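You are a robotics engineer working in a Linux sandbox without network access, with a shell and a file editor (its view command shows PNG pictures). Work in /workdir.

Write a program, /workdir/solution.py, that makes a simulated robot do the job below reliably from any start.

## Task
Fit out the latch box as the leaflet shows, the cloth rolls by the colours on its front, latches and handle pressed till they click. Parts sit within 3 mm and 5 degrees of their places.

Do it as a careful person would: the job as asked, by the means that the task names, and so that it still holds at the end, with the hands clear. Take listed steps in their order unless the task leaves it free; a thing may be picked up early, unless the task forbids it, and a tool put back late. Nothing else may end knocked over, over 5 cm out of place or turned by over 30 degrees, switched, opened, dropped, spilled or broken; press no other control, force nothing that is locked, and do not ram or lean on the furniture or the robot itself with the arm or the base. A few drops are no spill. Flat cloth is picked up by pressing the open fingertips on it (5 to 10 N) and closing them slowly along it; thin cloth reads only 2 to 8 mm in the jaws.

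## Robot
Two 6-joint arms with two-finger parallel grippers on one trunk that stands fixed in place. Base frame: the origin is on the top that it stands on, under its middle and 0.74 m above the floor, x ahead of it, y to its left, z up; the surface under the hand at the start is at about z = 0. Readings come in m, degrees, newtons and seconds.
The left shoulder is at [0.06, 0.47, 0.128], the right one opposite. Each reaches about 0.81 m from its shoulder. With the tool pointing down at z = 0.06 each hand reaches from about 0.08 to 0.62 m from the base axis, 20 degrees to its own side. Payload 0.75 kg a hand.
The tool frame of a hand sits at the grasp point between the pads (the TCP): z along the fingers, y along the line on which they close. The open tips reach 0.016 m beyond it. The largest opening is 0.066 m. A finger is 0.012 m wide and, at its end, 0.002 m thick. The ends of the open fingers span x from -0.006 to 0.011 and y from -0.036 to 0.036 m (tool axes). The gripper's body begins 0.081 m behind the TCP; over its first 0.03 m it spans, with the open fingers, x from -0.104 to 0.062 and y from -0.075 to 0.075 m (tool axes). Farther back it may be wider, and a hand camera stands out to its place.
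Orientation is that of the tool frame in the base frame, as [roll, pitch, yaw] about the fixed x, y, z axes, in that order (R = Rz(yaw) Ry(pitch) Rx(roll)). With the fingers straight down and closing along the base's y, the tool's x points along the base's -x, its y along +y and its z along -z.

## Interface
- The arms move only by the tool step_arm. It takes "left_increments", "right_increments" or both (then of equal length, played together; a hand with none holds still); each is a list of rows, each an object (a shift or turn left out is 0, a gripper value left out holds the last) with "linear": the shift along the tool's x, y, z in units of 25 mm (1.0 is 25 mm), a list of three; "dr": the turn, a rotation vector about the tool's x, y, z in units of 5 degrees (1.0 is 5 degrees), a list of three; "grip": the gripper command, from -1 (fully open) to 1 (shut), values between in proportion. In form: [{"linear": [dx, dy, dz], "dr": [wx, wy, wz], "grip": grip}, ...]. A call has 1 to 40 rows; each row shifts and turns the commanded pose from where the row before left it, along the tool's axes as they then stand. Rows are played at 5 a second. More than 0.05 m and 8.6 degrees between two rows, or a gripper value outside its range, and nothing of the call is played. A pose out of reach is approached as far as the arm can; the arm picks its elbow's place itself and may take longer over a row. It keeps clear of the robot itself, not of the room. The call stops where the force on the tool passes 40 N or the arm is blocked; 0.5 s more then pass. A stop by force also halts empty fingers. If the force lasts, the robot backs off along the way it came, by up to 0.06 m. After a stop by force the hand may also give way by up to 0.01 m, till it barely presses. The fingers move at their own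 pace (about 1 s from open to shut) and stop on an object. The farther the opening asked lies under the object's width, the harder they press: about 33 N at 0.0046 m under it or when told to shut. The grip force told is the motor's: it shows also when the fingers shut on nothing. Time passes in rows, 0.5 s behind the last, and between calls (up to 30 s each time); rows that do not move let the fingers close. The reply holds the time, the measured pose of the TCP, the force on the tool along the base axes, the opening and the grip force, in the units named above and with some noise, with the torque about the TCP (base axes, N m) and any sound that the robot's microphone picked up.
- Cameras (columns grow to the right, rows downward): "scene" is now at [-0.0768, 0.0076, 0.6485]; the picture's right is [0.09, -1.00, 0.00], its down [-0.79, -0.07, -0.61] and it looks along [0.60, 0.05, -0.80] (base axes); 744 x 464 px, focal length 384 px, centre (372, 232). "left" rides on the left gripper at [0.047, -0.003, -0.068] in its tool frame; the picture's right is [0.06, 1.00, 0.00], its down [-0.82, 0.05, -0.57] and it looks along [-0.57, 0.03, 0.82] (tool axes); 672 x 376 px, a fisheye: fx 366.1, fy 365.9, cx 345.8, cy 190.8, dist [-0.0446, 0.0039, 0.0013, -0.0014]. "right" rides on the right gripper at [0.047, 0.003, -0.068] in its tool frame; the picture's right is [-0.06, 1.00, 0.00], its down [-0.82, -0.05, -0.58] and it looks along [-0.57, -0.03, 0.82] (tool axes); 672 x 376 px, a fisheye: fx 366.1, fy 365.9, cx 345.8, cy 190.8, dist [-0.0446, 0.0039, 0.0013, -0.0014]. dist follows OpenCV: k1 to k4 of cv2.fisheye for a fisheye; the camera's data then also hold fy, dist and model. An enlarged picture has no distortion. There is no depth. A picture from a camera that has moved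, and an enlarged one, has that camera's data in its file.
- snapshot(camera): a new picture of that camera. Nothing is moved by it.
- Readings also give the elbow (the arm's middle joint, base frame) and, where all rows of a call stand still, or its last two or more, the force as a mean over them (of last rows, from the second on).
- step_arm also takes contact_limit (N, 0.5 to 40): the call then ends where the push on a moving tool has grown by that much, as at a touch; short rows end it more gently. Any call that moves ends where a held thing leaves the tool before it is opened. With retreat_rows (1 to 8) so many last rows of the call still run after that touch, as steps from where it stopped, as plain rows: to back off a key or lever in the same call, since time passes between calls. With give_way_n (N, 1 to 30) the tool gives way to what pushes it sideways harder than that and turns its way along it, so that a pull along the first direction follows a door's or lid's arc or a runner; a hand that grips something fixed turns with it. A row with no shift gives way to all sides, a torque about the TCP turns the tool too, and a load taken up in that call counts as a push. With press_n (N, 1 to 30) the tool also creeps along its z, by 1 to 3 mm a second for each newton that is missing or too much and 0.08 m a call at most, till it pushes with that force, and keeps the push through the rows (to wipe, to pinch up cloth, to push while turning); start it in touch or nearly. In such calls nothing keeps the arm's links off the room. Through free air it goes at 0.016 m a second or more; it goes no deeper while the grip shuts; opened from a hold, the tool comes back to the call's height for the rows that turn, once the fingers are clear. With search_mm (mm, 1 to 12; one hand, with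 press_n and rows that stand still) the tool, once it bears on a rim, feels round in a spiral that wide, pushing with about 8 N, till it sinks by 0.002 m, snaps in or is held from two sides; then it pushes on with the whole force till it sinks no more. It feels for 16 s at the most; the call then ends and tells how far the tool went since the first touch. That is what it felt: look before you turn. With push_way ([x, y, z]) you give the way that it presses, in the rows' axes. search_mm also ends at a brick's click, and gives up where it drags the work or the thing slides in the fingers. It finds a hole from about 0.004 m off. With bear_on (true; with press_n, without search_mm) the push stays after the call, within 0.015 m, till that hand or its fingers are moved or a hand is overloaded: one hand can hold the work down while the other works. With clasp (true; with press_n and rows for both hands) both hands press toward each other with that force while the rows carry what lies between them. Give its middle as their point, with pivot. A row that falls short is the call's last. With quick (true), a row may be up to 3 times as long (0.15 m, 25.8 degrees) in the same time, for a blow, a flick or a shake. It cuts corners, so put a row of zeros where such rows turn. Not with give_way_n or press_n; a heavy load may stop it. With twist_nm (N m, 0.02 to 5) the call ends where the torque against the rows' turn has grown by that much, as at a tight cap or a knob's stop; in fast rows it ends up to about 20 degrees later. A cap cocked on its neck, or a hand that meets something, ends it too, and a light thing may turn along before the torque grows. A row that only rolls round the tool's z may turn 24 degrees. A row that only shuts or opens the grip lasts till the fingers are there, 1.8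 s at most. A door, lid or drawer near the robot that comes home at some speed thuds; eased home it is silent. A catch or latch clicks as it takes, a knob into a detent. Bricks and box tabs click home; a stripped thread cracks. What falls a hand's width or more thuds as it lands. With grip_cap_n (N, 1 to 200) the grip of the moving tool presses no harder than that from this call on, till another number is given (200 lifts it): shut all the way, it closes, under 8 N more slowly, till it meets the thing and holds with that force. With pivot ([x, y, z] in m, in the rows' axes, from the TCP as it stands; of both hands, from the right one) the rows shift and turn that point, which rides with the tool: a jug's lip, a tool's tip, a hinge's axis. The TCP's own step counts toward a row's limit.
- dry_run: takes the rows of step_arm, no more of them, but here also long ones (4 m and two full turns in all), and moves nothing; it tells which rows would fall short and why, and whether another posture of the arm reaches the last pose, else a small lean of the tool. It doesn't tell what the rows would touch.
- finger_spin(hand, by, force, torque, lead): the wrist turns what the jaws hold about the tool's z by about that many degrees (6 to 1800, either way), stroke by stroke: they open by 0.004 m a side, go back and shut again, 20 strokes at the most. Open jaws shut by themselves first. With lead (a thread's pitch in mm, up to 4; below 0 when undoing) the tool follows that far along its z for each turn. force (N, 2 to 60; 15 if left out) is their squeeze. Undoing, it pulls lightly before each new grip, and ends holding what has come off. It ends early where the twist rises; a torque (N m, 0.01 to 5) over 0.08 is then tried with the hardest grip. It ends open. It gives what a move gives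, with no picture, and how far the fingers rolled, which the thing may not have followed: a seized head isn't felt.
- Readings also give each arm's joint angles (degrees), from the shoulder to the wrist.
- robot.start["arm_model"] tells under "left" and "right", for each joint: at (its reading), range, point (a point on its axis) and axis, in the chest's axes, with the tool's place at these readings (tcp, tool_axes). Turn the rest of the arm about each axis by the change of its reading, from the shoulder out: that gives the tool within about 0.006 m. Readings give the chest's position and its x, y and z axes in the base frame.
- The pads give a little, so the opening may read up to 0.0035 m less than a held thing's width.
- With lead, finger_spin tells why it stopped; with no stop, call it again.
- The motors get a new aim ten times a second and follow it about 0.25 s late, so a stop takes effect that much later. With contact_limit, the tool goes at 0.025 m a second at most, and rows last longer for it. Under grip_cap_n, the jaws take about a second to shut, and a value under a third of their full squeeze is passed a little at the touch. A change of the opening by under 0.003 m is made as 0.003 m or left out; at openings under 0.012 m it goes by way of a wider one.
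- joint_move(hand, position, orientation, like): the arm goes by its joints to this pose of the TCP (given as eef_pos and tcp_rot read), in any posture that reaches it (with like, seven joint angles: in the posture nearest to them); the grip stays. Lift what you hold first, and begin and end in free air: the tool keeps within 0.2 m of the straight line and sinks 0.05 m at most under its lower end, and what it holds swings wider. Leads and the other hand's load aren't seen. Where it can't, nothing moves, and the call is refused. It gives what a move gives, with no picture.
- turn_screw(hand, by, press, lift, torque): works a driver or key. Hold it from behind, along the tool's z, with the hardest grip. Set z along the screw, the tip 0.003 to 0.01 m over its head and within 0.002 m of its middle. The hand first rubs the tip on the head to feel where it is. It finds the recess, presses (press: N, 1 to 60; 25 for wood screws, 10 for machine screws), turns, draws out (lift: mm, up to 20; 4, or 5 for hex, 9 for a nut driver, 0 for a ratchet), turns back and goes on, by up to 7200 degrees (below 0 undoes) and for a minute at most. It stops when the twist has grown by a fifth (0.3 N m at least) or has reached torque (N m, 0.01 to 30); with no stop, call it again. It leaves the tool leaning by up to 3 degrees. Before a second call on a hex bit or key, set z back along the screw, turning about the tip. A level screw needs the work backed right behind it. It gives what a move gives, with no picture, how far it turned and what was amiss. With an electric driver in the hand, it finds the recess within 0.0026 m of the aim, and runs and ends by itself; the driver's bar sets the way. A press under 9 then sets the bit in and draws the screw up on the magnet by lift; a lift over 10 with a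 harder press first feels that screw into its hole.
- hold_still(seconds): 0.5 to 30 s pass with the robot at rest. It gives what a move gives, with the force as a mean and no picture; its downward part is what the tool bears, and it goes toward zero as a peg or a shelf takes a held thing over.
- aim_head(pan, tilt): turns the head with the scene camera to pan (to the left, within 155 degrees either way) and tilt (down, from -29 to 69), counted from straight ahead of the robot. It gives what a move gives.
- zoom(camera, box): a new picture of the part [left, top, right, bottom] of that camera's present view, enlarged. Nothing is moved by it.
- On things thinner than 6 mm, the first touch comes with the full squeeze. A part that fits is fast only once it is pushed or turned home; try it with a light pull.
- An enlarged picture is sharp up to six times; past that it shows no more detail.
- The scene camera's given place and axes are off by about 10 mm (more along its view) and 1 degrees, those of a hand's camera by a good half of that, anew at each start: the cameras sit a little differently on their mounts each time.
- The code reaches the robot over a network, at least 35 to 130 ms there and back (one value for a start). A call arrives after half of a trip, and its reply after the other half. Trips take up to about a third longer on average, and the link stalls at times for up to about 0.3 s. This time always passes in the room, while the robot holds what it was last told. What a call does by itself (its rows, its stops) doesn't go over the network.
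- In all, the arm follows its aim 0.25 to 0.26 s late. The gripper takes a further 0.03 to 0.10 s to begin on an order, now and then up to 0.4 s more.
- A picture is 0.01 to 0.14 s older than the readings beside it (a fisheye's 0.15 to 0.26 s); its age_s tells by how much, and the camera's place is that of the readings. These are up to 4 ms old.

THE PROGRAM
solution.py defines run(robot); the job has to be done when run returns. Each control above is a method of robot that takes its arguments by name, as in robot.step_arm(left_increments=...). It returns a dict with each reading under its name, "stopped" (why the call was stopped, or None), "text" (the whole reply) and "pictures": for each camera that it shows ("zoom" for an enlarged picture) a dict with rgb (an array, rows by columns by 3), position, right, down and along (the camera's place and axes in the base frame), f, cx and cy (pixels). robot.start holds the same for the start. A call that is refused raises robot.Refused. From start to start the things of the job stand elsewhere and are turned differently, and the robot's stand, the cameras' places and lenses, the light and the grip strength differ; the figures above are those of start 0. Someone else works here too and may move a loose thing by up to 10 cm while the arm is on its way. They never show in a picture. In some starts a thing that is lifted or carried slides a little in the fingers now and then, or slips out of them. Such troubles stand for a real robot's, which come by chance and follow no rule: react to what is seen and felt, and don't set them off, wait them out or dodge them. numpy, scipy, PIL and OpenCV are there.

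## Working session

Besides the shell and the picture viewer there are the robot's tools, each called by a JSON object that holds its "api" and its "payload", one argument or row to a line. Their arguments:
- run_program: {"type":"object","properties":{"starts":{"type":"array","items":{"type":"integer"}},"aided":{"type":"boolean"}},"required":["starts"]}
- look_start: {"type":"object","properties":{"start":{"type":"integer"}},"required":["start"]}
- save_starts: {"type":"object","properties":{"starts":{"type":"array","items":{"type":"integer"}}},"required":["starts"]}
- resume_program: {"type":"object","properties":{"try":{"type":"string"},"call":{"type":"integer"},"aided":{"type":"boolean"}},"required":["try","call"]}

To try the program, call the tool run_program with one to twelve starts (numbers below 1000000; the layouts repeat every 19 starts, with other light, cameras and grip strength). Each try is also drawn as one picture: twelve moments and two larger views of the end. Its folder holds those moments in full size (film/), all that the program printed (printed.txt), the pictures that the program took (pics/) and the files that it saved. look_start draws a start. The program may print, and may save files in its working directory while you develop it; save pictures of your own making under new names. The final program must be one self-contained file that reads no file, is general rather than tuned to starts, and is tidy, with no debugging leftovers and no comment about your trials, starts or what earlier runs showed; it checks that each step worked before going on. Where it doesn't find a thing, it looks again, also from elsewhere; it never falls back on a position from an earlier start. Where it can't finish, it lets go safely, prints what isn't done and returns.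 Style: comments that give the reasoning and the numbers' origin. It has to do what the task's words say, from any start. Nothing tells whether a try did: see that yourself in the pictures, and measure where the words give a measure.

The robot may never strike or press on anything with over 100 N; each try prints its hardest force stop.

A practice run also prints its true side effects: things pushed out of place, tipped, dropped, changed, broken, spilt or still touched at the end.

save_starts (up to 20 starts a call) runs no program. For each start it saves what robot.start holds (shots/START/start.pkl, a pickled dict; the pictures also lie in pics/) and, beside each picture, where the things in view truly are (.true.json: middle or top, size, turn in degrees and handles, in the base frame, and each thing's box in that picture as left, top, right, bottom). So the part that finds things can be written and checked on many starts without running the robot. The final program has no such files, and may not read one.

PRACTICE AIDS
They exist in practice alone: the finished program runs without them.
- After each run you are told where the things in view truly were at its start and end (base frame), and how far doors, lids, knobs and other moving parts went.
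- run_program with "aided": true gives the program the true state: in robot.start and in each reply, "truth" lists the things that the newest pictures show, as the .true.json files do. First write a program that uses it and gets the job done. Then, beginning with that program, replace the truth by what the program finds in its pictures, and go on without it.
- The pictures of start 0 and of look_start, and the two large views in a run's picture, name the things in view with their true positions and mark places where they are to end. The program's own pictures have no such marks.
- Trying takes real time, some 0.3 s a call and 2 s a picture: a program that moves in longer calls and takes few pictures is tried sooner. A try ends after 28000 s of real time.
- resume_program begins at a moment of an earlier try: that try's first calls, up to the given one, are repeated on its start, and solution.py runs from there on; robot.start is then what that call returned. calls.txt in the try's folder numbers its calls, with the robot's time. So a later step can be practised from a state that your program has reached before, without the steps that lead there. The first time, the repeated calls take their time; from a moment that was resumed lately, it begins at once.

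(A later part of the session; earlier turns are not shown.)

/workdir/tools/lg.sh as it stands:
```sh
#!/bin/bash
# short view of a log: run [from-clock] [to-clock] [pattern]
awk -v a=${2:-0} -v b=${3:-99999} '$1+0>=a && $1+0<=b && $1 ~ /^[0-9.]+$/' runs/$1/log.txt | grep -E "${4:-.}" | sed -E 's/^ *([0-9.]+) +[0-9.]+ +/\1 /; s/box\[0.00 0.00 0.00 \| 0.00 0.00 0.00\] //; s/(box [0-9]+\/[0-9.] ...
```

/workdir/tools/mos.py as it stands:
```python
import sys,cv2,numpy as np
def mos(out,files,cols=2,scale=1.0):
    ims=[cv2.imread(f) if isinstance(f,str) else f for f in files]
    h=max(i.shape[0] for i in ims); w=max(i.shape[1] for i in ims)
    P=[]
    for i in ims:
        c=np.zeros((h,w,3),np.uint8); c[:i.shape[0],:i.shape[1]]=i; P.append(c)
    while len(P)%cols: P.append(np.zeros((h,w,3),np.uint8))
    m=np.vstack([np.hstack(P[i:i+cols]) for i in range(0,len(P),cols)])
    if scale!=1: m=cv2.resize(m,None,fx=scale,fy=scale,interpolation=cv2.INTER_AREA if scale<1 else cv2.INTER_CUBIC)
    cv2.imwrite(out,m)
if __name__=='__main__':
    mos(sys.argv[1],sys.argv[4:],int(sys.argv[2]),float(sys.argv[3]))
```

```bash
cd /workdir && for s in 4 6 12 14; do echo "-- $s"; W=210 tools/lg.sh 018_start$s 55 112 "=====|fit 0|look |^ *[0-9.]+ +[0-9.]+ +long" | sed -E 's/cam\[[^]]*\]//' | tail -n +2 | head -7; done
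```

```text
-- 4
56.0 look True 
60.3 fit 016 look 0.2s  box 76/0.82 board 410/0.92
60.3 look True 
66.1 ===== long divider (214.9 -305.1 10.0 | 0.0 0.0 -0.1) -> (-0.2 0.0 14.0 | 0.0 0.0 -0.0) 0.2s ('right', 'cost 2.4', 'via', '(-0.2 0.0 14.0 | 0.0 0.0 -0.0)', 'tilt 24 24', 'bend 85 60')
73.9 fit 017 look 0.5s  box 6/0.61 board 624/0.72 long 547/0.72[0.00 0.03 0.00 | 0.00 0.00 0.12]
73.9 look True  long divider (214.9 -305.1 10.0 | 0.0 0.0 0.1) ERR [-0.1 -0.1 -0. ]
78.4 fit 018 look 0.4s  board 287/0.70 lid 188/0.53 long 269/0.53[1.78 0.13 0.00 | -0.00 0.00 0.62]
-- 6
58.5 look True 
63.5 ===== long divider (215.0 -305.1 10.0 | 0.0 0.0 -0.0) -> (-0.3 0.0 14.0 | 0.0 0.0 -0.0) 0.3s ('right', 'cost 0.7', 'via', '(-0.3 0.0 14.0 | 0.0 0.0 -0.0)', 'tilt 12 12', 'bend 88 75')
71.6 fit 017 look 0.3s  board 598/0.90 long 508/0.81[-0.09 0.16 0.00 | 0.00 0.00 0.01]
71.6 look True  long divider (214.9 -304.9 10.0 | 0 0 -0.0) ERR [-0.1  0.1  0. ]
79.0 fit 018 look 0.2s  board 262/0.78 lid 84/0.46 long 235/0.41[-2.84 0.36 0.00 | -0.00 0.00 -0.73]
79.0 look True  long divider (212.1 -304.6 10.0 | 0 0 -0.7) ERR [-2.9  0.4  0. ]
82.5 fit 019 look 0.1s  board 299/0.77 long 186/0.45
-- 12
57.3 look True 
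63.2 ===== long divider (215.0 -305.0 10.0 | 0.0 0.0 -0.0) -> (-0.2 0.0 14.0 | 0.0 0.0 -0.0) 0.2s ('right', 'cost 2.7', 'via', '(-0.2 0.0 14.0 | 0.0 0.0 -0.0)', 'tilt 24 24', 'bend 85 57')
71.1 fit 017 look 0.7s  box 11/1.00 board 715/0.91 long 517/0.79[-0.05 -0.05 0.00 | 0.00 0.00 -0.02]
71.1 look True  long divider (214.9 -305.0 10.0 | 0 0.0 -0.0) ERR [-0.1 -0.  -0. ]
75.5 fit 018 look 0.3s  board 240/0.75 lid 109/0.49 long 249/0.53[-2.26 0.38 0.00 | 0.00 0.00 -0.81]
75.5 look True  long divider (212.7 -304.6 10.0 | 0 0.0 -0.8) ERR [-2.3  0.4 -0. ]
79.0 fit 019 look 0.2s  box 2/1.00 board 296/0.79
-- 14
58.9 look True 
64.0 fit 014 look 0.3s  box 794/0.69 board 698/0.92
64.0 look True 
67.9 fit 015 look 0.2s  box 489/0.79 board 852/0.87
67.9 look True 
72.2 fit 016 look 0.2s  box 196/0.81 board 449/0.91 lid 32/0.49
72.2 look True 
```

```bash
cd /workdir && python - <<'E'
import cv2,sys
sys.path.insert(0,'tools')
from mos import mos
mos('/tmp/m.jpg',[cv2.imread(f)[:564,:1008] for f in ('runs/018_start6/f017.jpg','runs/018_start6/f018.jpg','runs/018_start12/f018.jpg','runs/013_start1/f018.jpg')],2,0.8)
E
```

```text
(no output)
```

View /tmp/m.jpg

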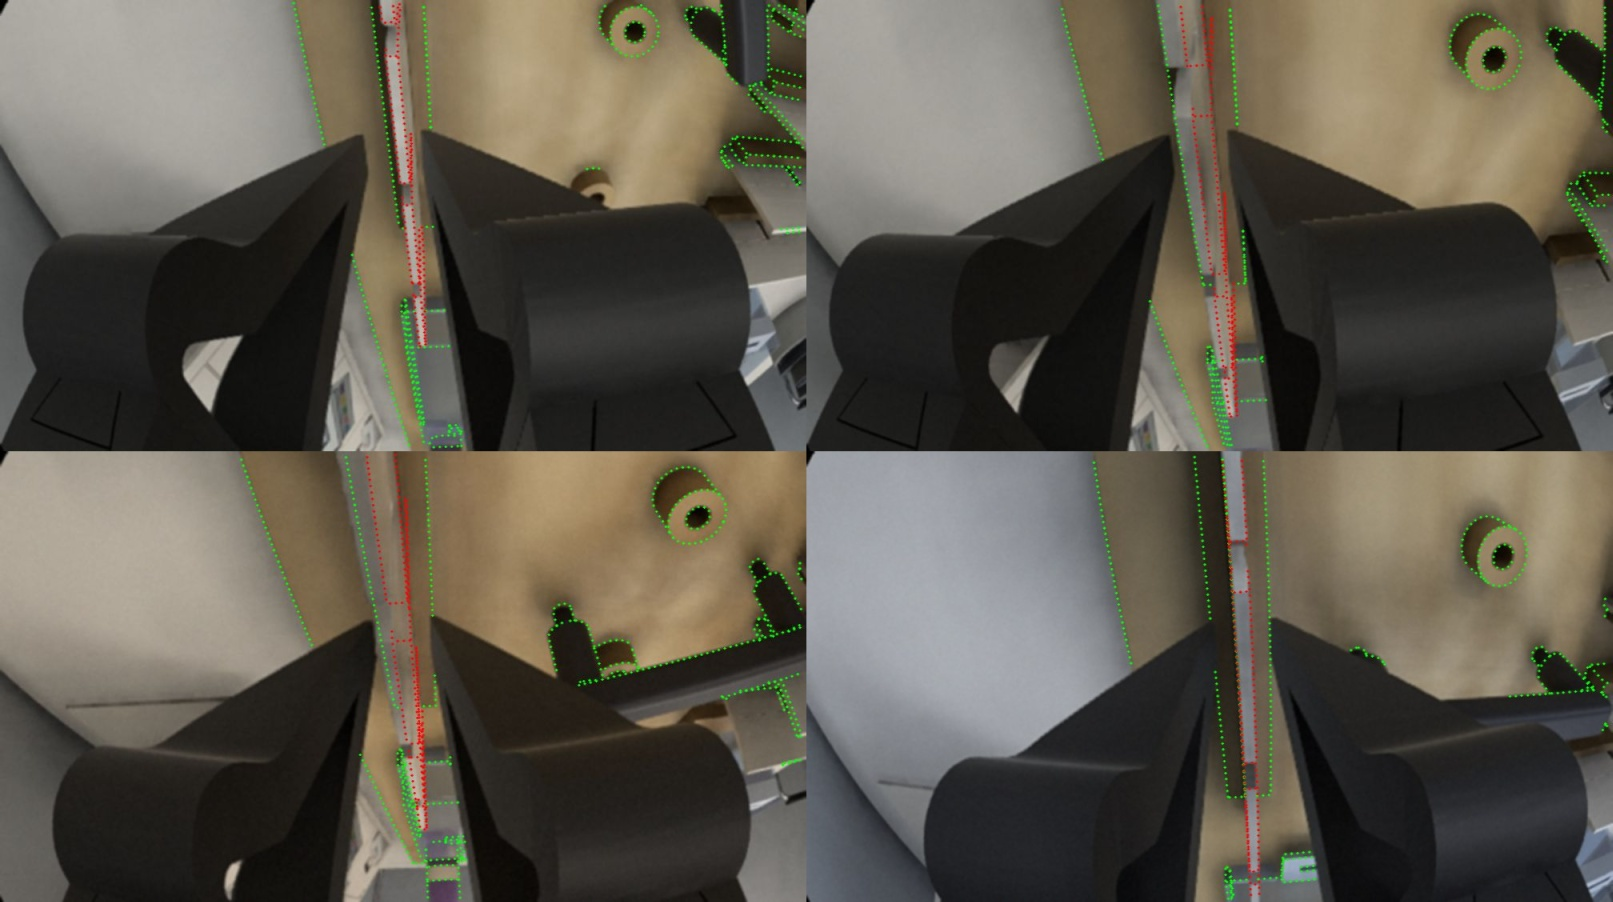

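```bash
cd /workdir && W=200 tools/lg.sh 018_start14 80 332 "=====|look True|PRINT|put/|feel" | grep -v "^[0-9.]* fit 0"| sed -E 's/to \([^)]*\)//; s/look True +//' | head -70
```

```text
85.8 long divider (215.1 -305.0 10.0 | 0 0.0 -0.0) ERR [ 0.1 -0.   0. ]
92.0 long divider (215.0 -305.6 10.0 | 0 0.0 0.0) ERR [ 0.  -0.6  0. ]
104.3 persist/put/travel r n=29  off [0.85 -0.43 -0.01 | 0.05 0.05 -0.09] F [-4. -9. -7.] load (0.5 -0.4 96.2 | 0.1 0 -0.2)
104.3 long divider (1.5 -0.2 97.5 | 0.4 -0.4 -0.4) ERR [ 0.2 -0.4  0.5]
107.2 put/settle/glide r n=2  off [-0.31 -0.95 -0.90 | -0.45 0.20 -0.05] F [-3. -6. -5.] load (-0.8 -1.2 86.0 | -0.4 0.2 -0.1)
107.2 long divider (-0.5 -1.1 86.6 | -0.4 -0.1 -0.0) ERR [-0.5  0.1  0.6]
116.6 put/nudge/trace r n=7  off [-0.22 -0.24 0.47 | -0.07 0.12 0.03] F [-4. -9. -6.] load (-0.6 -0.3 74.3 | -1.3 0.4 0.1)
118.9 persist/put/glide r n=5  off [-0.06 0.22 -1.01 | 0.05 -0.21 0.09] F [ 0. -0. -3.] load (-0.1 0.4 55.2 | 0.1 -0.2 0.0)
121.2 persist/put/glide r n=5  off [-0.10 0.30 0.49 | 0.05 -0.13 0.16] F [ 1.  2. -3.] load (-0.2 0.5 37.6 | 0.1 -0.1 0.1)
123.5 persist/put/glide r n=5  off [0.16 -0.17 -0.24 | -0.05 -0.04 0.13] F [-1. -3. -4.] load (0 -0.1 19.3 | 0 0 0.1)
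123.5 long divider (-0.6 -1.0 19.7 | -0.3 0.2 -0.0) ERR [0.5 0.2 0.7]
130.0 put/nudge/trace r n=3  off [-0.44 0.09 0.63 | 0.15 -0.15 -0.06] F [ 1. -0. -1.] load (-0.5 0.3 14.6 | -0.6 0.4 -0.1)
130.0 long divider (-0.6 0.8 14.7 | -0.2 0.6 -0.1) ERR [-0.3 -0.   0.7]
134.6 long divider (-0.6 0.9 14.0 | 0 0 -0.0) ERR [ 0.4 -0.1 -0. ]
134.6 ===== short divider (-0.1 -205.1 10.0 | 0.0 0.0 0.0) -> (-0.1 76.6 14.0 | 0.0 0.0 0.0) 2.0s ('right', 'cost 1.6', 'via', '(0.0 25.5 14.0 | 0.0 0.0 180.0)', 'tilt 12 12', 'bend 102 61')
144.0 short divider (-0.1 -205.1 10.0 | 0.0 0 0.0) ERR [-0.1 -0.1 -0. ]
148.6 short divider (0.0 -205.0 10.0 | 0.0 0 -0.1) ERR [ 0.  0. -0.]
163.4 persist/put/travel r n=34  off [-1.76 0.11 2.24 | 0.02 0.06 0.08] F [ -2. -11.  -7.] load (-0.9 25.0 97.7 | 0.1 0.0 -179.9)
163.4 short divider (0.1 26.9 99.1 | -0.5 0.2 179.3) ERR [-1.  -0.3  0.1]
165.9 put/settle/glide r n=2  off [-0.97 -0.25 -0.48 | -0.02 0.09 -0.07] F [ 2. 10.  2.] load (-1.2 25.0 86.4 | 0.1 -0.1 180.0)
165.9 short divider (0.2 24.9 86.6 | 0.0 0.1 -179.7) ERR [ 0.2 -0.  -0.4]
174.4 put/nudge/trace r n=7  off [-0.07 -0.23 1.86 | 0.22 -0.05 0.02] F [ -1. -13.  -5.] load (-0.2 25.3 75.8 | 0.8 -0.5 -179.8)
176.6 persist/put/glide r n=5  off [0.07 0.50 -0.88 | 0.08 -0.17 -0.13] F [ 3. 14.  2.] load (0.0 25.8 56.9 | 0 0.2 179.9)
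178.9 persist/put/glide r n=5  off [0.05 0.27 0.60 | 0.14 0.02 -0.35] F [-1. -4. -3.] load (-0.1 25.6 39.4 | -0.1 0 179.7)
181.2 persist/put/glide r n=5  off [-0.08 0.56 1.77 | 0.21 0.11 -0.26] F [ 0.  2. -2.] load (-0.3 26.1 23.0 | -0.2 -0.1 179.7)
183.4 put/nudge/trace r n=5  off [-0.46 -0.60 0.80 | -0.00 0.07 0.02] F [ -4. -14.  -5.] load (-0.6 24.8 17.7 | 0.4 -0.3 179.7)
183.4 short divider (0.3 26.1 17.9 | 0.0 -0.2 179.9) ERR [ 0.3  0.1 -0.1]
187.9 put/nudge/trace r n=3  off [-0.46 0.26 -0.02 | 0.15 0.15 -0.05] F [1. 4. 0.] load (-0.7 25.8 13.9 | 0.4 -0.4 179.8)
187.9 short divider (-0.5 25.6 14.1 | 0.3 -0.3 179.8) ERR [-0.3 -0.2  0.1]
192.4 short divider (-0.4 25.1 14.0 | 0.0 0.0 179.7) ERR [-0.4  0.1  0. ]
192.4 ===== short divider (-0.4 25.1 14.0 | 0.0 0.0 179.7) -> (-0.1 76.7 14.0 | 0.0 0.0 -0.0) 0.8s ('left', 'cost 0.6', 'via', '(-0.1 76.7 14.0 | 0.0 0.0 -0.0)', 'tilt 0 0', 'bend 69 83')
214.7 short divider (0 25.3 14.0 | 0.0 0 -0.2) ERR [-0.   0.3  0. ]
221.7 short divider (-0.2 25.3 14.0 | 0.0 0 -0.2) ERR [-0.2  0.3  0. ]
231.0 persist/put/travel l n=6  off [1.18 0.04 -0.07 | -0.06 -0.06 -0.05] F [-0.  1. -4.] load (1.2 76.7 96.0 | 0 0 -0.0)
231.0 short divider (1.1 76.5 95.8 | 0.1 0.1 0.0) ERR [ 0.1 -0.5 -0.2]
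233.7 put/settle/glide l n=2  off [0.10 0.13 -0.17 | 0.11 -0.13 0.16] F [ 1. -0. -1.] load (0.2 77.0 86.9 | 0.1 -0.1 0.2)
233.7 short divider (-0.1 76.9 86.6 | 0.1 -0.1 0.1) ERR [-0.2 -0.1 -0.4]
237.6 put/nudge/trace l n=8  off [0.20 0.12 -0.49 | 0.14 0.05 0.05] F [-4. 10. -4.] load (0.1 77.2 73.5 | 1.7 0.4 0.2)
239.9 persist/put/glide l n=5  off [-0.11 -0.84 0.09 | 0.08 0.04 0.09] F [ 3. -9.  2.] load (-0.2 76.0 55.6 | 0.1 0.0 0.1)
242.2 persist/put/glide l n=5  off [-0.31 -0.42 -0.55 | 0.00 0.02 0.03] F [-0. -0. -2.] load (-0.4 76.3 37.0 | 0.0 0.0 0.0)
244.4 persist/put/glide l n=5  off [-0.13 0.49 0.17 | 0.22 0.01 -0.12] F [-2.  2. -3.] load (-0.2 77.4 19.2 | 0.2 0.0 -0.1)
244.4 short divider (-0.3 77.2 19.3 | 0.2 -0.2 -0.1) ERR [0.6 0.1 0.3]
249.2 put/nudge/trace l n=3  off [-0.27 0.10 -0.22 | -0.05 0.11 -0.03] F [0. 0. 1.] load (-0.4 76.7 13.7 | 0.7 0.2 0.0)
249.2 short divider (-0.3 76.9 14.0 | 0.7 0.1 -0.0) ERR [ 0.8 -0.5 -0. ]
253.5 short divider (-0.7 77.0 14.0 | 0 0 -0.1) ERR [ 0.3 -0.   0. ]
253.5 ===== short divider (-0.1 -250.1 10.0 | 0.0 0.0 0.0) -> (-0.1 25.6 14.0 | 0.0 0.0 0.0) 1.0s ('right', 'cost 1.5', 'via', '(-0.1 25.6 14.0 | 0.0 0.0 -180.0)', 'tilt 12 12', 'bend 108 62')
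270.1 short divider (-0.1 -250.1 10.0 | 0.0 0 0.0) ERR [-0.1 -0.1 -0. ]
274.8 short divider (0.1 -250.0 10.0 | 0 0 -0.0) ERR [ 0.1 -0.  -0. ]
290.9 persist/put/travel r n=33  off [-0.73 -0.02 2.51 | 0.33 -0.03 0.08] F [-1. -6. -5.] load (-0.3 25.5 98.1 | -0.3 0.1 -179.9)
290.9 short divider (1.5 27.0 98.3 | -1.1 0.2 179.7) ERR [ 1.4 -0.5  2.3]
293.8 put/settle/glide r n=2  off [-0.82 -0.93 -0.97 | -0.09 0.11 0.15] F [-1. -7. -4.] load (-1.2 24.5 85.9 | 0.1 -0.1 -179.9)
293.8 short divider (-1.2 24.5 86.1 | 0.0 -0.1 -179.9) ERR [ 1.9 -0.4  2.1]
302.6 put/nudge/trace r n=7  off [-0.28 0.47 6.31 | 0.76 -0.14 0.09] F [-2. -5.  0.] load (-0.3 26.7 80.3 | 0.6 -0.7 180.0)
302.6 short divider (-0.1 27.3 80.4 | 0.6 -0.4 -179.9) ERR [ 2.1 -0.4  2.4]
308.9 put/feel/trace r n=20  off [0.30 0.83 5.74 | 0.65 -0.06 0.03] F [-2. -9. -2.] load (0.2 27.0 80.1 | 0.7 -0.5 -180.0)
311.2 put/nudge/trace r n=5  off [0.45 0.50 5.74 | 0.74 -0.17 -0.10] F [-2. -8. -2.] load (0.5 26.7 79.8 | 0.7 -0.5 179.9)
311.2 short divider (0.4 26.8 79.7 | 0.6 -0.6 179.9) ERR [1.7 0.1 2.7]
317.4 put/feel/trace r n=20  off [0.92 0.58 5.58 | 0.69 -0.26 -0.12] F [ 4. 18. 10.] load (1.1 26.8 79.7 | 0.6 -0.5 179.8)
319.4 put/nudge/trace r n=4  off [1.20 0.51 5.51 | 0.70 -0.26 -0.10] F [-0. -5.  0.] load (1.3 26.7 79.6 | 0.6 -0.4 179.8)
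319.4 short divider (1.4 26.6 79.7 | 0.7 -0.3 179.8) ERR [ 1.5 -0.   2.7]
325.6 put/feel/trace r n=20  off [1.19 -0.12 5.67 | 0.71 -0.16 -0.13] F [ -4. -16.  -6.] load (1.2 26.1 79.7 | 0.7 -0.3 179.8)
327.8 put/nudge/trace r n=4  off [0.69 0.09 5.67 | 0.55 -0.25 -0.25] F [ -2. -16.  -5.] load (0.8 26.1 79.8 | 0.8 -0.2 179.6)
329.4 PRINT Trying again: the short divider does not go in.
331.5 persist/put/travel r n=4  off [0.18 1.50 -0.84 | 0.05 0.11 -0.06] F [ 5. 21.  7.] load (-0.1 27.0 95.1 | 0 -0.1 179.9)
331.5 short divider (0.4 27.2 95.2 | -0.1 -0.1 179.9) ERR [1.5 0.2 3.2]
```

```bash
cd /workdir; ls; wc -l src/*.py dev/*.py tools/*; cat src/1_geometry.py src/2_kit.py
```

```text
dev
pics
runs
shots
solution.py
src
start0
tools
   244 src/1_geometry.py
   205 src/2_kit.py
   267 src/3_vision.py
   380 src/4_arm.py
   258 src/5_eyes.py
   159 src/6_plan.py
   321 src/7_job.py
    41 dev/ba.py
    60 dev/ba2.py
    39 dev/base.py
    52 dev/fba.py
    22 dev/kin.py
    72 dev/kit.py
    18 dev/loc2.py
    14 dev/off.py
   162 dev/vis.py
   138 dev/wrap.py
     3 tools/lg.sh
    13 tools/mos.py
    15 tools/stats.py
  2483 total
"""Fits out the latch box: dividers, cloth rolls, lid, latches and handle.

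The parts have about a millimetre of play, and the arms' readings are off by ten times that.
So everything is measured by laying edge models of the kit over the pictures: the cameras'
mounts, the arms' joint errors, each part where it stands, and each part again in the fingers
just above its place.

Lengths are in mm. A pose is a 4 x 4 matrix in the kit's frame: its origin is on the table under
the box's middle, x points away from the robot, y along the box to the left, z up.
"""
import itertools
from dataclasses import dataclass, field, fields, replace

import cv2
import numpy as np
from scipy.linalg import block_diag
from scipy.spatial import ConvexHull
from scipy.spatial.transform import Rotation

DEG = np.pi / 180


class Setback(Exception):
    """A step went wrong in a way that a new look and a new try may mend."""


class Stuck(Exception):
    """The job cannot go on."""


# ------------------------------------------------------------------------------------- geometry

def frame(rotation=np.eye(3), position=(0, 0, 0)):
    pose = np.eye(4)
    pose[:3, :3], pose[:3, 3] = rotation, position
    return pose


def turn(vector):
    return cv2.Rodrigues(np.array(vector, float))[0]


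def at(x=0, y=0, z=0, yaw=0, pitch=0, roll=0):
    """A pose from a position and angles in degrees about the fixed x, y and z axes."""
    return frame(turn([0, 0, yaw * DEG]) @ turn([0, pitch * DEG, 0]) @ turn([roll * DEG, 0, 0]),
                 (x, y, z))


def inverse(pose):
    return frame(pose[:3, :3].T, -pose[:3, :3].T @ pose[:3, 3])


def carry(pose, points):
    return np.asarray(points, float) @ pose[:3, :3].T + pose[:3, 3]


def unit(vectors):
    return vectors / np.maximum(np.linalg.norm(vectors, axis=-1, keepdims=True), 1e-12)


def twist(a, b):
    """The shift and the turn (rad), in the outer frame's axes, that take pose a to pose b."""
    spin = Rotation.from_matrix(b[:3, :3] @ a[:3, :3].T).as_rotvec()
    return np.r_[b[:3, 3] - a[:3, 3], spin]


def twisted(pose, by):
    return frame(turn(by[3:]) @ pose[:3, :3], pose[:3, 3] + by[:3])


def slid(a, b, share=1.0):
    """Pose a, moved on a level floor by a share of the way to pose b."""
    return twisted(a, twist(a, b) * [1, 1, 0, 0, 0, 1] * share)


def apart(a, b):
    """The distance (mm) and the angle (degrees) between two poses."""
    by = twist(a, b)
    return np.linalg.norm(by[:3]), np.linalg.norm(by[3:]) / DEG


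def doubt(shift, degrees, axes=np.eye(4)):
    """The covariance of a twist, from standard deviations along and about a pose's axes."""
    root = block_diag(axes[:3, :3] * shift, axes[:3, :3] * degrees * DEG)
    return root @ root.T


# --------------------------------------------------------------------------------------- shapes

FACES = 22  # every solid is stored with this many planes, so that they stack in one array


def _empty(*size, kind=float):
    return field(default_factory=lambda: np.zeros((0, *size), kind))


@dataclass
class Shape:
    """Edges to find in pictures, and convex solids that hide them and must not be hit."""
    edges: np.ndarray = _empty(4, 3)       # both ends, and the normals of the two faces that meet
    smooth: np.ndarray = _empty(kind=bool)  # such an edge shows only as part of the outline
    weight: np.ndarray = _empty()
    planes: np.ndarray = _empty(FACES, 4)
    corners: np.ndarray = _empty(8, 3)     # of each solid's bounding box
    opaque: np.ndarray = _empty(kind=bool)
    skin: np.ndarray = _empty(3)           # surface points, for shapes that the robot moves

    def __add__(self, other):
        return join([self, other])

    def placed(self, pose):
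        edges = self.edges @ pose[:3, :3].T
        edges[:, :2] += pose[:3, 3]
        return replace(self, edges=edges, planes=self.planes @ inverse(pose),
                       corners=carry(pose, self.corners), skin=carry(pose, self.skin))

    def lines(self, keep=slice(None)):
        return Shape(self.edges[keep], self.smooth[keep], self.weight[keep])

    def solids(self):
        return Shape(planes=self.planes, corners=self.corners, opaque=self.opaque, skin=self.skin)

    def clear(self):
        """Clear plastic hides nothing, and its edges are faint and come in close pairs."""
        return replace(self, weight=self.weight * 0.4, opaque=self.opaque & False)

    def paired(self):
        return self + self.placed(at(yaw=180))


def join(shapes):
    shapes = [Shape(), *shapes]
    return Shape(*[np.concatenate([getattr(s, f.name) for s in shapes]) for f in fields(Shape)])


def lines(edges, smooth=False):
    """Long edges are cut into pieces of 12 mm, each either in a picture or out of it."""
    edges = np.array(edges, float)
    count = np.ceil(np.linalg.norm(edges[:, 1] - edges[:, 0], axis=1) / 12).astype(int)
    pieces = np.repeat(edges, count, 0)
    step = (pieces[:, 1] - pieces[:, 0]) / np.repeat(count, count)[:, None]
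    pieces[:, 0] += step * np.concatenate([np.arange(n) for n in count])[:, None]
    pieces[:, 1] = pieces[:, 0] + step
    return Shape(pieces, np.repeat(np.broadcast_to(smooth, len(edges)), count), np.ones(len(pieces)))


def solid(points, grain=None):
    """The convex hull of the points, with surface points `grain` apart if that is given."""
    points = np.array(points, float)
    hull = ConvexHull(points)
    planes = np.unique(hull.equations.round(5), axis=0)
    planes = np.pad(planes, ((0, FACES - len(planes)), (0, 0)), mode="edge")
    corners = np.array(list(itertools.product(*zip(points.min(0), points.max(0)))))
    skin = np.zeros((0, 3))
    if grain:
        for triangle in points[hull.simplices]:
            n = int(np.ptp(triangle, axis=0).max() * 1.5 / grain) + 1
            mix = np.array([(i, j, n - i - j) for i in range(n + 1) for j in range(n + 1 - i)])
            skin = np.r_[skin, mix @ triangle / n]
        first = np.unique(np.floor(skin / grain), axis=0, return_index=True)[1]
        skin = np.r_[points[hull.vertices], skin[first]]
    return Shape(planes=planes[None], corners=corners[None], opaque=np.ones(1, bool), skin=skin)


def cuboid(x0, x1, y0, y1, z0, z1, grain=None):
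    return solid(list(itertools.product((x0, x1), (y0, y1), (z0, z1))), grain)


def prism(outline, axis, low, high, smooth=False, hole=False):
    """The edges of an outline drawn out along an axis; of a hole, those of its mouth at `high`.

    The outline's coordinates are those of the two axes that follow `axis` in cyclic order.
    """
    a = np.array(outline, float)
    if cv2.contourArea(a.astype(np.float32), oriented=True) < 0:
        a = a[::-1]
    b = np.roll(a, -1, 0)

    def lift(flat, height):
        return np.roll(np.c_[np.full(len(flat), float(height)), flat], axis, 1)

    side, up = lift(unit((b - a)[:, ::-1] * [1, -1]), 0), lift(0 * a, 1)
    if hole:
        return lines(np.stack([lift(a, high), lift(b, high), -side, up], 1))
    return (lines(np.stack([lift(a, high), lift(b, high), side, up], 1))
            + lines(np.stack([lift(a, low), lift(b, low), side, -up], 1))
            + lines(np.stack([lift(a, low), lift(a, high), side, np.roll(side, 1, 0)], 1), smooth))


def oblong(a0, a1, b0, b1, radius=0):
    corners = np.array([(a1 - radius, b1 - radius), (a0 + radius, b1 - radius),
                        (a0 + radius, b0 + radius), (a1 - radius, b0 + radius)], float)
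    if not radius:
        return corners
    angles = (np.arange(4)[:, None] * 90 + [0, 30, 60, 90]) * DEG
    return (corners[:, None] + radius * np.stack([np.cos(angles), np.sin(angles)], 2)).reshape(-1, 2)


def circle(x, y, radius, sides=32):
    angles = np.arange(sides) * 2 * np.pi / sides
    return np.c_[x + radius * np.cos(angles), y + radius * np.sin(angles)]


def block(x0, x1, y0, y1, z0, z1, grain=None):
    return prism(oblong(x0, x1, y0, y1), 2, z0, z1) + cuboid(x0, x1, y0, y1, z0, z1, grain)


def rounded_block(x0, x1, y0, y1, z0, z1, radius, grain):
    spans = [(x0, x1), (y0, y1), (z0, z1)]
    sides = join(prism(oblong(*spans[(k + 1) % 3], *spans[(k + 2) % 3], radius), k,
                       spans[k][0] + radius, spans[k][1] - radius, smooth=True) for k in range(3))
    inset = 0.3 * radius  # the rounding takes this much off a corner
    return sides.lines(sides.smooth) + cuboid(*(np.array(spans) + [inset, -inset]).ravel(), grain)


def cylinder(x, y, radius, z0, z1, grain=None):
    body = solid([(*p, z) for p in circle(x, y, radius, 16) for z in (z0, z1)], grain)
    return prism(circle(x, y, radius), 2, z0, z1, smooth=True) + body


def lathe(profile):
    """The outline edges of a smooth body that is turned about z from (radius, height) points."""
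    def ring(radius, height, steps):
        return carry(at(z=height, yaw=steps * 360 / 32), np.c_[circle(0, 0, radius), np.zeros(32)])

    normals = np.r_[[(0, -1)], unit(np.diff(profile, axis=0)[:, ::-1] * [1, -1]), [(0, 1)]]
    rings = [np.stack([ring(*point, 0), ring(*point, 1), ring(*below, 0.5), ring(*above, 0.5)], 1)
             for point, below, above in zip(profile, normals, normals[1:])]
    sides = [np.stack([ring(*low, 0), ring(*high, 0), ring(*normal, -0.5), ring(*normal, 0.5)], 1)
             for low, high, normal in zip(profile, profile[1:], normals[1:]) if abs(normal[1]) < 0.1]
    return lines(np.concatenate(rings + sides), smooth=True)


def clearance(points, shape, enough=15.0):
    """The least distance from the points to the shape's solids, below 0 where they are inside."""
    low, high = shape.corners.min(1) - enough, shape.corners.max(1) + enough
    least = enough
    for k in np.flatnonzero((low < points.max(0)).all(1) & (high > points.min(0)).all(1)):
        near = points[((points > low[k]) & (points < high[k])).all(1)]
        if len(near):
            least = min(least, (near @ shape.planes[k, :, :3].T + shape.planes[k, :, 3]).max(1).min())
    return least


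# -------------------------------------------------------------------------------------- the kit
# Its dimensions were measured by triangulation in close pictures. A part's frame has its origin
# under the part's middle and the kit's axes when the part is fitted.

BOARD_TOP, BOX_FLOOR, DIVIDER_TOP, BOX_RIM = 10.0, 14.0, 76.0, 82.0
HALF_WIDTH, HALF_LENGTH, WALL = 52.4, 129.0, 2.6
SLOTS = (-76.5, -25.5, 25.5, 76.5)             # y of the short dividers
COLUMNS = (-102.0, -51.0, 0.0, 51.0, 102.0)    # y of the cells, and of the colours on the front
ROWS = (25.6, -25.6)                           # x of the cells
LATCH_Y, SOCKET_Y = 143.1, 45.0
LID_SEAT, LID_TAB, LID_TOP, SOCKET_TOP = 9.3, 12.7, 35.9, 49.8  # heights in the lid's frame
BLADE, PIN, ROLL_HEIGHT = 16.2, 11.5, 88.0     # a latch's blade, the handle's pins, a roll
LID_Z, LATCH_Z, HANDLE_Z = 74.0, 70.5, 113.0   # their heights when they are home


def tab(z0, z1):
    return (block(-23.5, 23.5, HALF_LENGTH, 155.6, z0, z1)
            + prism(oblong(-13.6, 13.6, 140.4, 145.8), 2, z0, z1, hole=True))


def walls(z0, z1):
    w, l = HALF_WIDTH, HALF_LENGTH
    return (prism(oblong(-w, w, -l, l), 2, z0, z1)
            + (cuboid(w - WALL, w, -l, l, z0, z1) + cuboid(-w, w, l - WALL, l, z0, z1)).paired()).clear()


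def box_shape():
    w, l = HALF_WIDTH - WALL, HALF_LENGTH - WALL
    rib = [(2.1, BOX_FLOOR), (5.3, BOX_FLOOR), (5.3, 72), (4.7, 72), (2.1, 65)]
    half = tab(68.2, 81.6)
    for sign in (-1, 1):
        outline = np.array(rib) * [sign, 1]
        half += prism(outline[:, ::-1], 1, 120.1, l) + cuboid(sign * 2.1, sign * 5.3, 120.1, l, BOX_FLOOR, 65)
        for y in SLOTS:
            half += prism(outline + [y, 0], 0, 47, w)
            half += cuboid(47, w, y + sign * 2.1, y + sign * 5.3, BOX_FLOOR, 65)
    patches = join(prism(oblong(0.982 * y - 21.4, 0.982 * y + 21.4, 43, 59.7), 0, 0, HALF_WIDTH + 0.1,
                         hole=True).placed(at(yaw=180)) for y in COLUMNS)
    strip = cuboid(-HALF_WIDTH, 0.8 - HALF_WIDTH, -127, 127, 41, 61.7)
    inner_rim = prism(oblong(-w, w, -l, l), 2, BOX_FLOOR, BOX_RIM, hole=True).clear()
    return walls(BOARD_TOP, BOX_RIM) + inner_rim + half.paired() + patches + strip


SHORT_STANDS = [at(0, -205 - 45 * k, BOARD_TOP) for k in range(4)]
LONG_STAND = at(215, -305, BOARD_TOP)
LATCH_STANDS = [at(x, -400, BOARD_TOP + 1.4) for x in (-20, 60)]
HANDLE_STAND = at(125, -270, BOARD_TOP)
LID_STAND = at(174.5, 0, BOARD_TOP)


def board_shape():
    stops = block(53.8, 63, -110, 110, BOARD_TOP, 19.8) + block(-40, 40, 130, 160, BOARD_TOP, 19.8)
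    ring = cylinder(0, SOCKET_Y, 10.9, 0, 12) + prism(circle(0, SOCKET_Y, 4.5), 2, 0, 12, hole=True)
    return join([block(-75, 255, -440, 440, 0, BOARD_TOP), stops.paired(),
                 ring.paired().placed(HANDLE_STAND),
                 block(1.7, 8.8, -90, 90, 0, 15.6).paired().placed(LONG_STAND),
                 *(block(-40, 40, 1.7, 8.8, 0, 15.6).paired().placed(p) for p in SHORT_STANDS),
                 *(block(-16, 16, 2.7, 8.7, -1.4, 16).paired().placed(p) for p in LATCH_STANDS)])


BOX, BOARD = box_shape(), board_shape()
TABLE = cuboid(-600, 600, -900, 900, -50, 0)
# The leaflet stands just behind the board and leans back by 20 degrees; this wedge holds it
# wherever along the board's middle it is put.
LEAFLET = solid([(x, y, z) for y in (-330, 270) for x, z in ((260, 0), (360, 310), (500, 310), (500, 0))])


def long_divider_shape():
    outline = [(-124.4, 62), (-124.4, 4), (-120.4, 0), (120.4, 0), (124.4, 4), (124.4, 62)]
    for y in SLOTS[::-1]:
        notch = [(4.6, 62), (2.1, 57.1), (2.1, 31.8)]
        outline += [(y + a, z) for a, z in notch] + [(y - a, z) for a, z in notch[::-1]]
    return prism(outline, 0, -1.5, 1.5) + cuboid(-1.5, 1.5, -124.4, 124.4, 0, 62, grain=6)


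def short_divider_shape():
    half = [(2.1, 31), (2.1, 5), (4.6, 0), (44.8, 0), (48.8, 4), (48.8, 62)]
    outline = [(z, x) for x, z in half] + [(z, -x) for x, z in half[::-1]]
    return prism(outline, 1, -1.5, 1.5) + cuboid(-48.8, 48.8, -1.5, 1.5, 0, 62, grain=6)


def roll_shape():
    """A cylinder with a paper band round its middle and ends that are rounded off by 2.8 mm."""
    end = [(19.4, 0.1), (20.7, 0.8), (21.5, 2.4)]
    band = prism(circle(0, 0, 21.5), 2, 34, 54, smooth=True)
    band.edges[:, 3] = band.edges[:, 2]  # its rims show on the side that faces the camera
    return (lathe(end + [(radius, ROLL_HEIGHT - z) for radius, z in end[::-1]]) + band.lines(~band.smooth)
            + cylinder(0, 0, 21.1, 1, 87, grain=7).solids())


def lid_shape():
    socket = (cylinder(0, SOCKET_Y, 10.9, LID_TOP, SOCKET_TOP)
              + prism(circle(0, SOCKET_Y, 4.3), 2, 0, SOCKET_TOP, hole=True))
    half = tab(LID_SEAT, LID_TAB) + socket + block(53, 55.5, -129.2, 129.2, 0, 10.3)
    body = cuboid(-55, 55, -131, 131, 0, LID_TOP, grain=10).clear()
    tabs = cuboid(-23.5, 23.5, HALF_LENGTH, 155.6, LID_SEAT, LID_TAB, grain=8).paired()
    return (walls(LID_SEAT, LID_TOP).lines() + half.paired() + body + tabs
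            + block(-11.9, 11.9, -34.6, 34.6, LID_TOP, 48.8))


def latch_shape():
    return rounded_block(-21.9, 21.9, -8, 8, BLADE, 40, 2.2, 5) + block(-12.7, 12.7, -2, 2, 0, BLADE, 4)


def handle_shape():
    leg = cylinder(0, SOCKET_Y, 7.8, PIN, 36.1, grain=5) + cylinder(0, SOCKET_Y, 3.6, 0, PIN, grain=4)
    return rounded_block(-7.7, 7.7, -53.6, 53.6, 36.1, 48.5, 2.5, 5) + leg.paired()


WOOD, LIGHT, DARK = 5, 6, 7  # paints; 0 to 4 are the colours on the box's front


@dataclass(eq=False)
class Kind:
    name: str
    shape: Shape
    spots: list    # points that show the part's paint from any side, the first of them from all
    rests: list    # the poses in which it can lie on a level floor, upright first
    stands: list   # its poses in its stands on the board
    havens: list   # other poses in which it may be put down on its way
    grips: list    # each a frame (closing along y, hand towards z), the pads' way back, and the width
    entry: float   # how far over its place it first meets its guides
    play: float    # how far off sideways the guides still take it in
    round: bool = False
    snaps: bool = False
    clarity: float = 1.0  # the share of its edges that pictures show, against an opaque part's

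    def twins(self):
        """The turns that leave the part looking the same."""
        if self.round:
            return [at(yaw=a) @ end for a in range(0, 360, 15) for end in (at(), at(z=ROLL_HEIGHT, pitch=180))]
        return [at(), at(yaw=180)]

    def apart(self, a, b):
        """The distance and the angle between two poses of the part, taken at its middle."""
        middle = at(*self.shape.corners.reshape(-1, 3).max(0) * [0, 0, 0.5])
        if self.round:
            return apart(a @ middle, b @ middle)[0], np.arccos(min(abs(a[:3, 2] @ b[:3, 2]), 1)) / DEG
        return min(apart(a @ twin @ middle, b @ middle)[::-1] for twin in self.twins())[::-1]


def grid(xs, ys, zs):
    return list(itertools.product(xs, ys, zs))


def floor_at(x, y):
    return BOARD_TOP if -75 < x < 255 and abs(y) < 440 else 0


def laid_out(rest, yaws):
    """Poses on the open floor in front of the box and behind it, and beside it on the left."""
    spots = grid((-145, 140), (-150, -90, -30, 30, 90), [0]) + grid((20, 140), (230, 320), [0])
    return [at(x, y, floor_at(x, y), yaw) @ rest for x, y, _ in spots for yaw in yaws]


ROLL_LYING, LATCH_LYING, HANDLE_LYING = at(-44, 0, 21.5, pitch=90), at(0, 28, 8, roll=90), at(-42, 0, 7.7, pitch=90)

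LONG = Kind("long divider", long_divider_shape(), spots=grid([0], (0, -115, -51, 51, 115), (52, 42, 58)),
            rests=[at(), at(-31, 0, 1.5, pitch=90)], stands=[LONG_STAND], havens=[],
            grips=[(at(0, 0, 50, yaw=90), 0, 3)], entry=68, play=1.2)
SHORT = Kind("short divider", short_divider_shape(), spots=grid((12, -12, -42, 42), [0], (52, 42, 58)),
             rests=[at(), at(0, 31, 1.5, roll=90)], stands=SHORT_STANDS, havens=[at(0, y, BOX_FLOOR) for y in SLOTS],
             grips=[(at(x, 0, 51), 0, 3) for x in (-24, 24)], entry=68, play=1.2)
ROLL = Kind("cloth roll", roll_shape(), spots=[(0, 0, 84), *((*p, 86) for p in circle(0, 0, 16, 8)), (0, 0, 72)],
            rests=[at(), ROLL_LYING], stands=[], havens=laid_out(at(), [0]),
            grips=[(at(0, 0, 80), 0, 43)], entry=68, play=2, round=True)
LID = Kind("lid", lid_shape(), spots=grid((0, -8, 8), (0, -28, 28), [48]) + grid((-18, 18), (-150, 150), [12]),
           rests=[at()], stands=[], havens=laid_out(at(), [0]),
           grips=[(at(0, 0, 47.5, yaw=90), 0, 23.8)], entry=28.5, play=0.8, clarity=0.68)
# Beside the lid, only the ends of a latch's head are free for the fingers. Where something stands
# too near those, the latch is first moved by its faces or, lying, by its top and its tip.
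LATCH = Kind("latch", latch_shape(), spots=grid((0, -17, 17), [0], (28, 21, 36)),
             rests=[at(), LATCH_LYING], stands=LATCH_STANDS, havens=laid_out(LATCH_LYING, range(0, 360, 30)),
             grips=[(at(0, 0, 28, yaw=90), 4.5, 43.8), (at(0, 0, 28), 4.5, 16),
                    *((at(0, 0, 20, roll=90) @ at(yaw=a), 1, 40) for a in (0, 180))],
             entry=BLADE, play=0.8, snaps=True)
# A handle that lies on its side can only be taken by the top and the underside of its bar.
HANDLE = Kind("handle", handle_shape(), spots=grid([0], (0, -25, 25, -48, 48), [43]) + grid([0], (-45, 45), [24]),
              rests=[at(), HANDLE_LYING], stands=[HANDLE_STAND], havens=laid_out(HANDLE_LYING, range(0, 360, 45)),
              grips=[(at(0, 0, 42.3, yaw=90), 2.7, 15.4),
                     *((at(0, 0, 42.3, yaw=-90, roll=90) @ at(yaw=a), 3, 12.4) for a in (0, 180))],
              entry=PIN, play=0.8, snaps=True)


@dataclass(eq=False)
class Place:
    name: str
    kind: Kind
    paint: int
    pose: np.ndarray  # in the box's frame
    part: "Part" = None


def leaflet_steps():
    """The places, step by step. The short dividers go in from the far end, as seen from their stands."""
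    return [[Place("the long divider", LONG, LIGHT, at(z=BOX_FLOOR))],
            *([Place(f"short divider {k + 1}", SHORT, LIGHT, at(0, y, BOX_FLOOR))] for k, y in enumerate(SLOTS[::-1])),
            [Place(f"the {row} roll of column {5 - paint}", ROLL, paint, at(x, y, BOX_FLOOR))
             for paint, y in enumerate(COLUMNS) for row, x in zip(("back", "front"), ROWS)],
            [Place("the lid", LID, LIGHT, at(z=LID_Z))],
            [Place(f"the {side} latch", LATCH, DARK, at(0, y, LATCH_Z))
             for side, y in (("right", -LATCH_Y), ("left", LATCH_Y))],
            [Place("the handle", HANDLE, DARK, at(z=HANDLE_Z))]]
```

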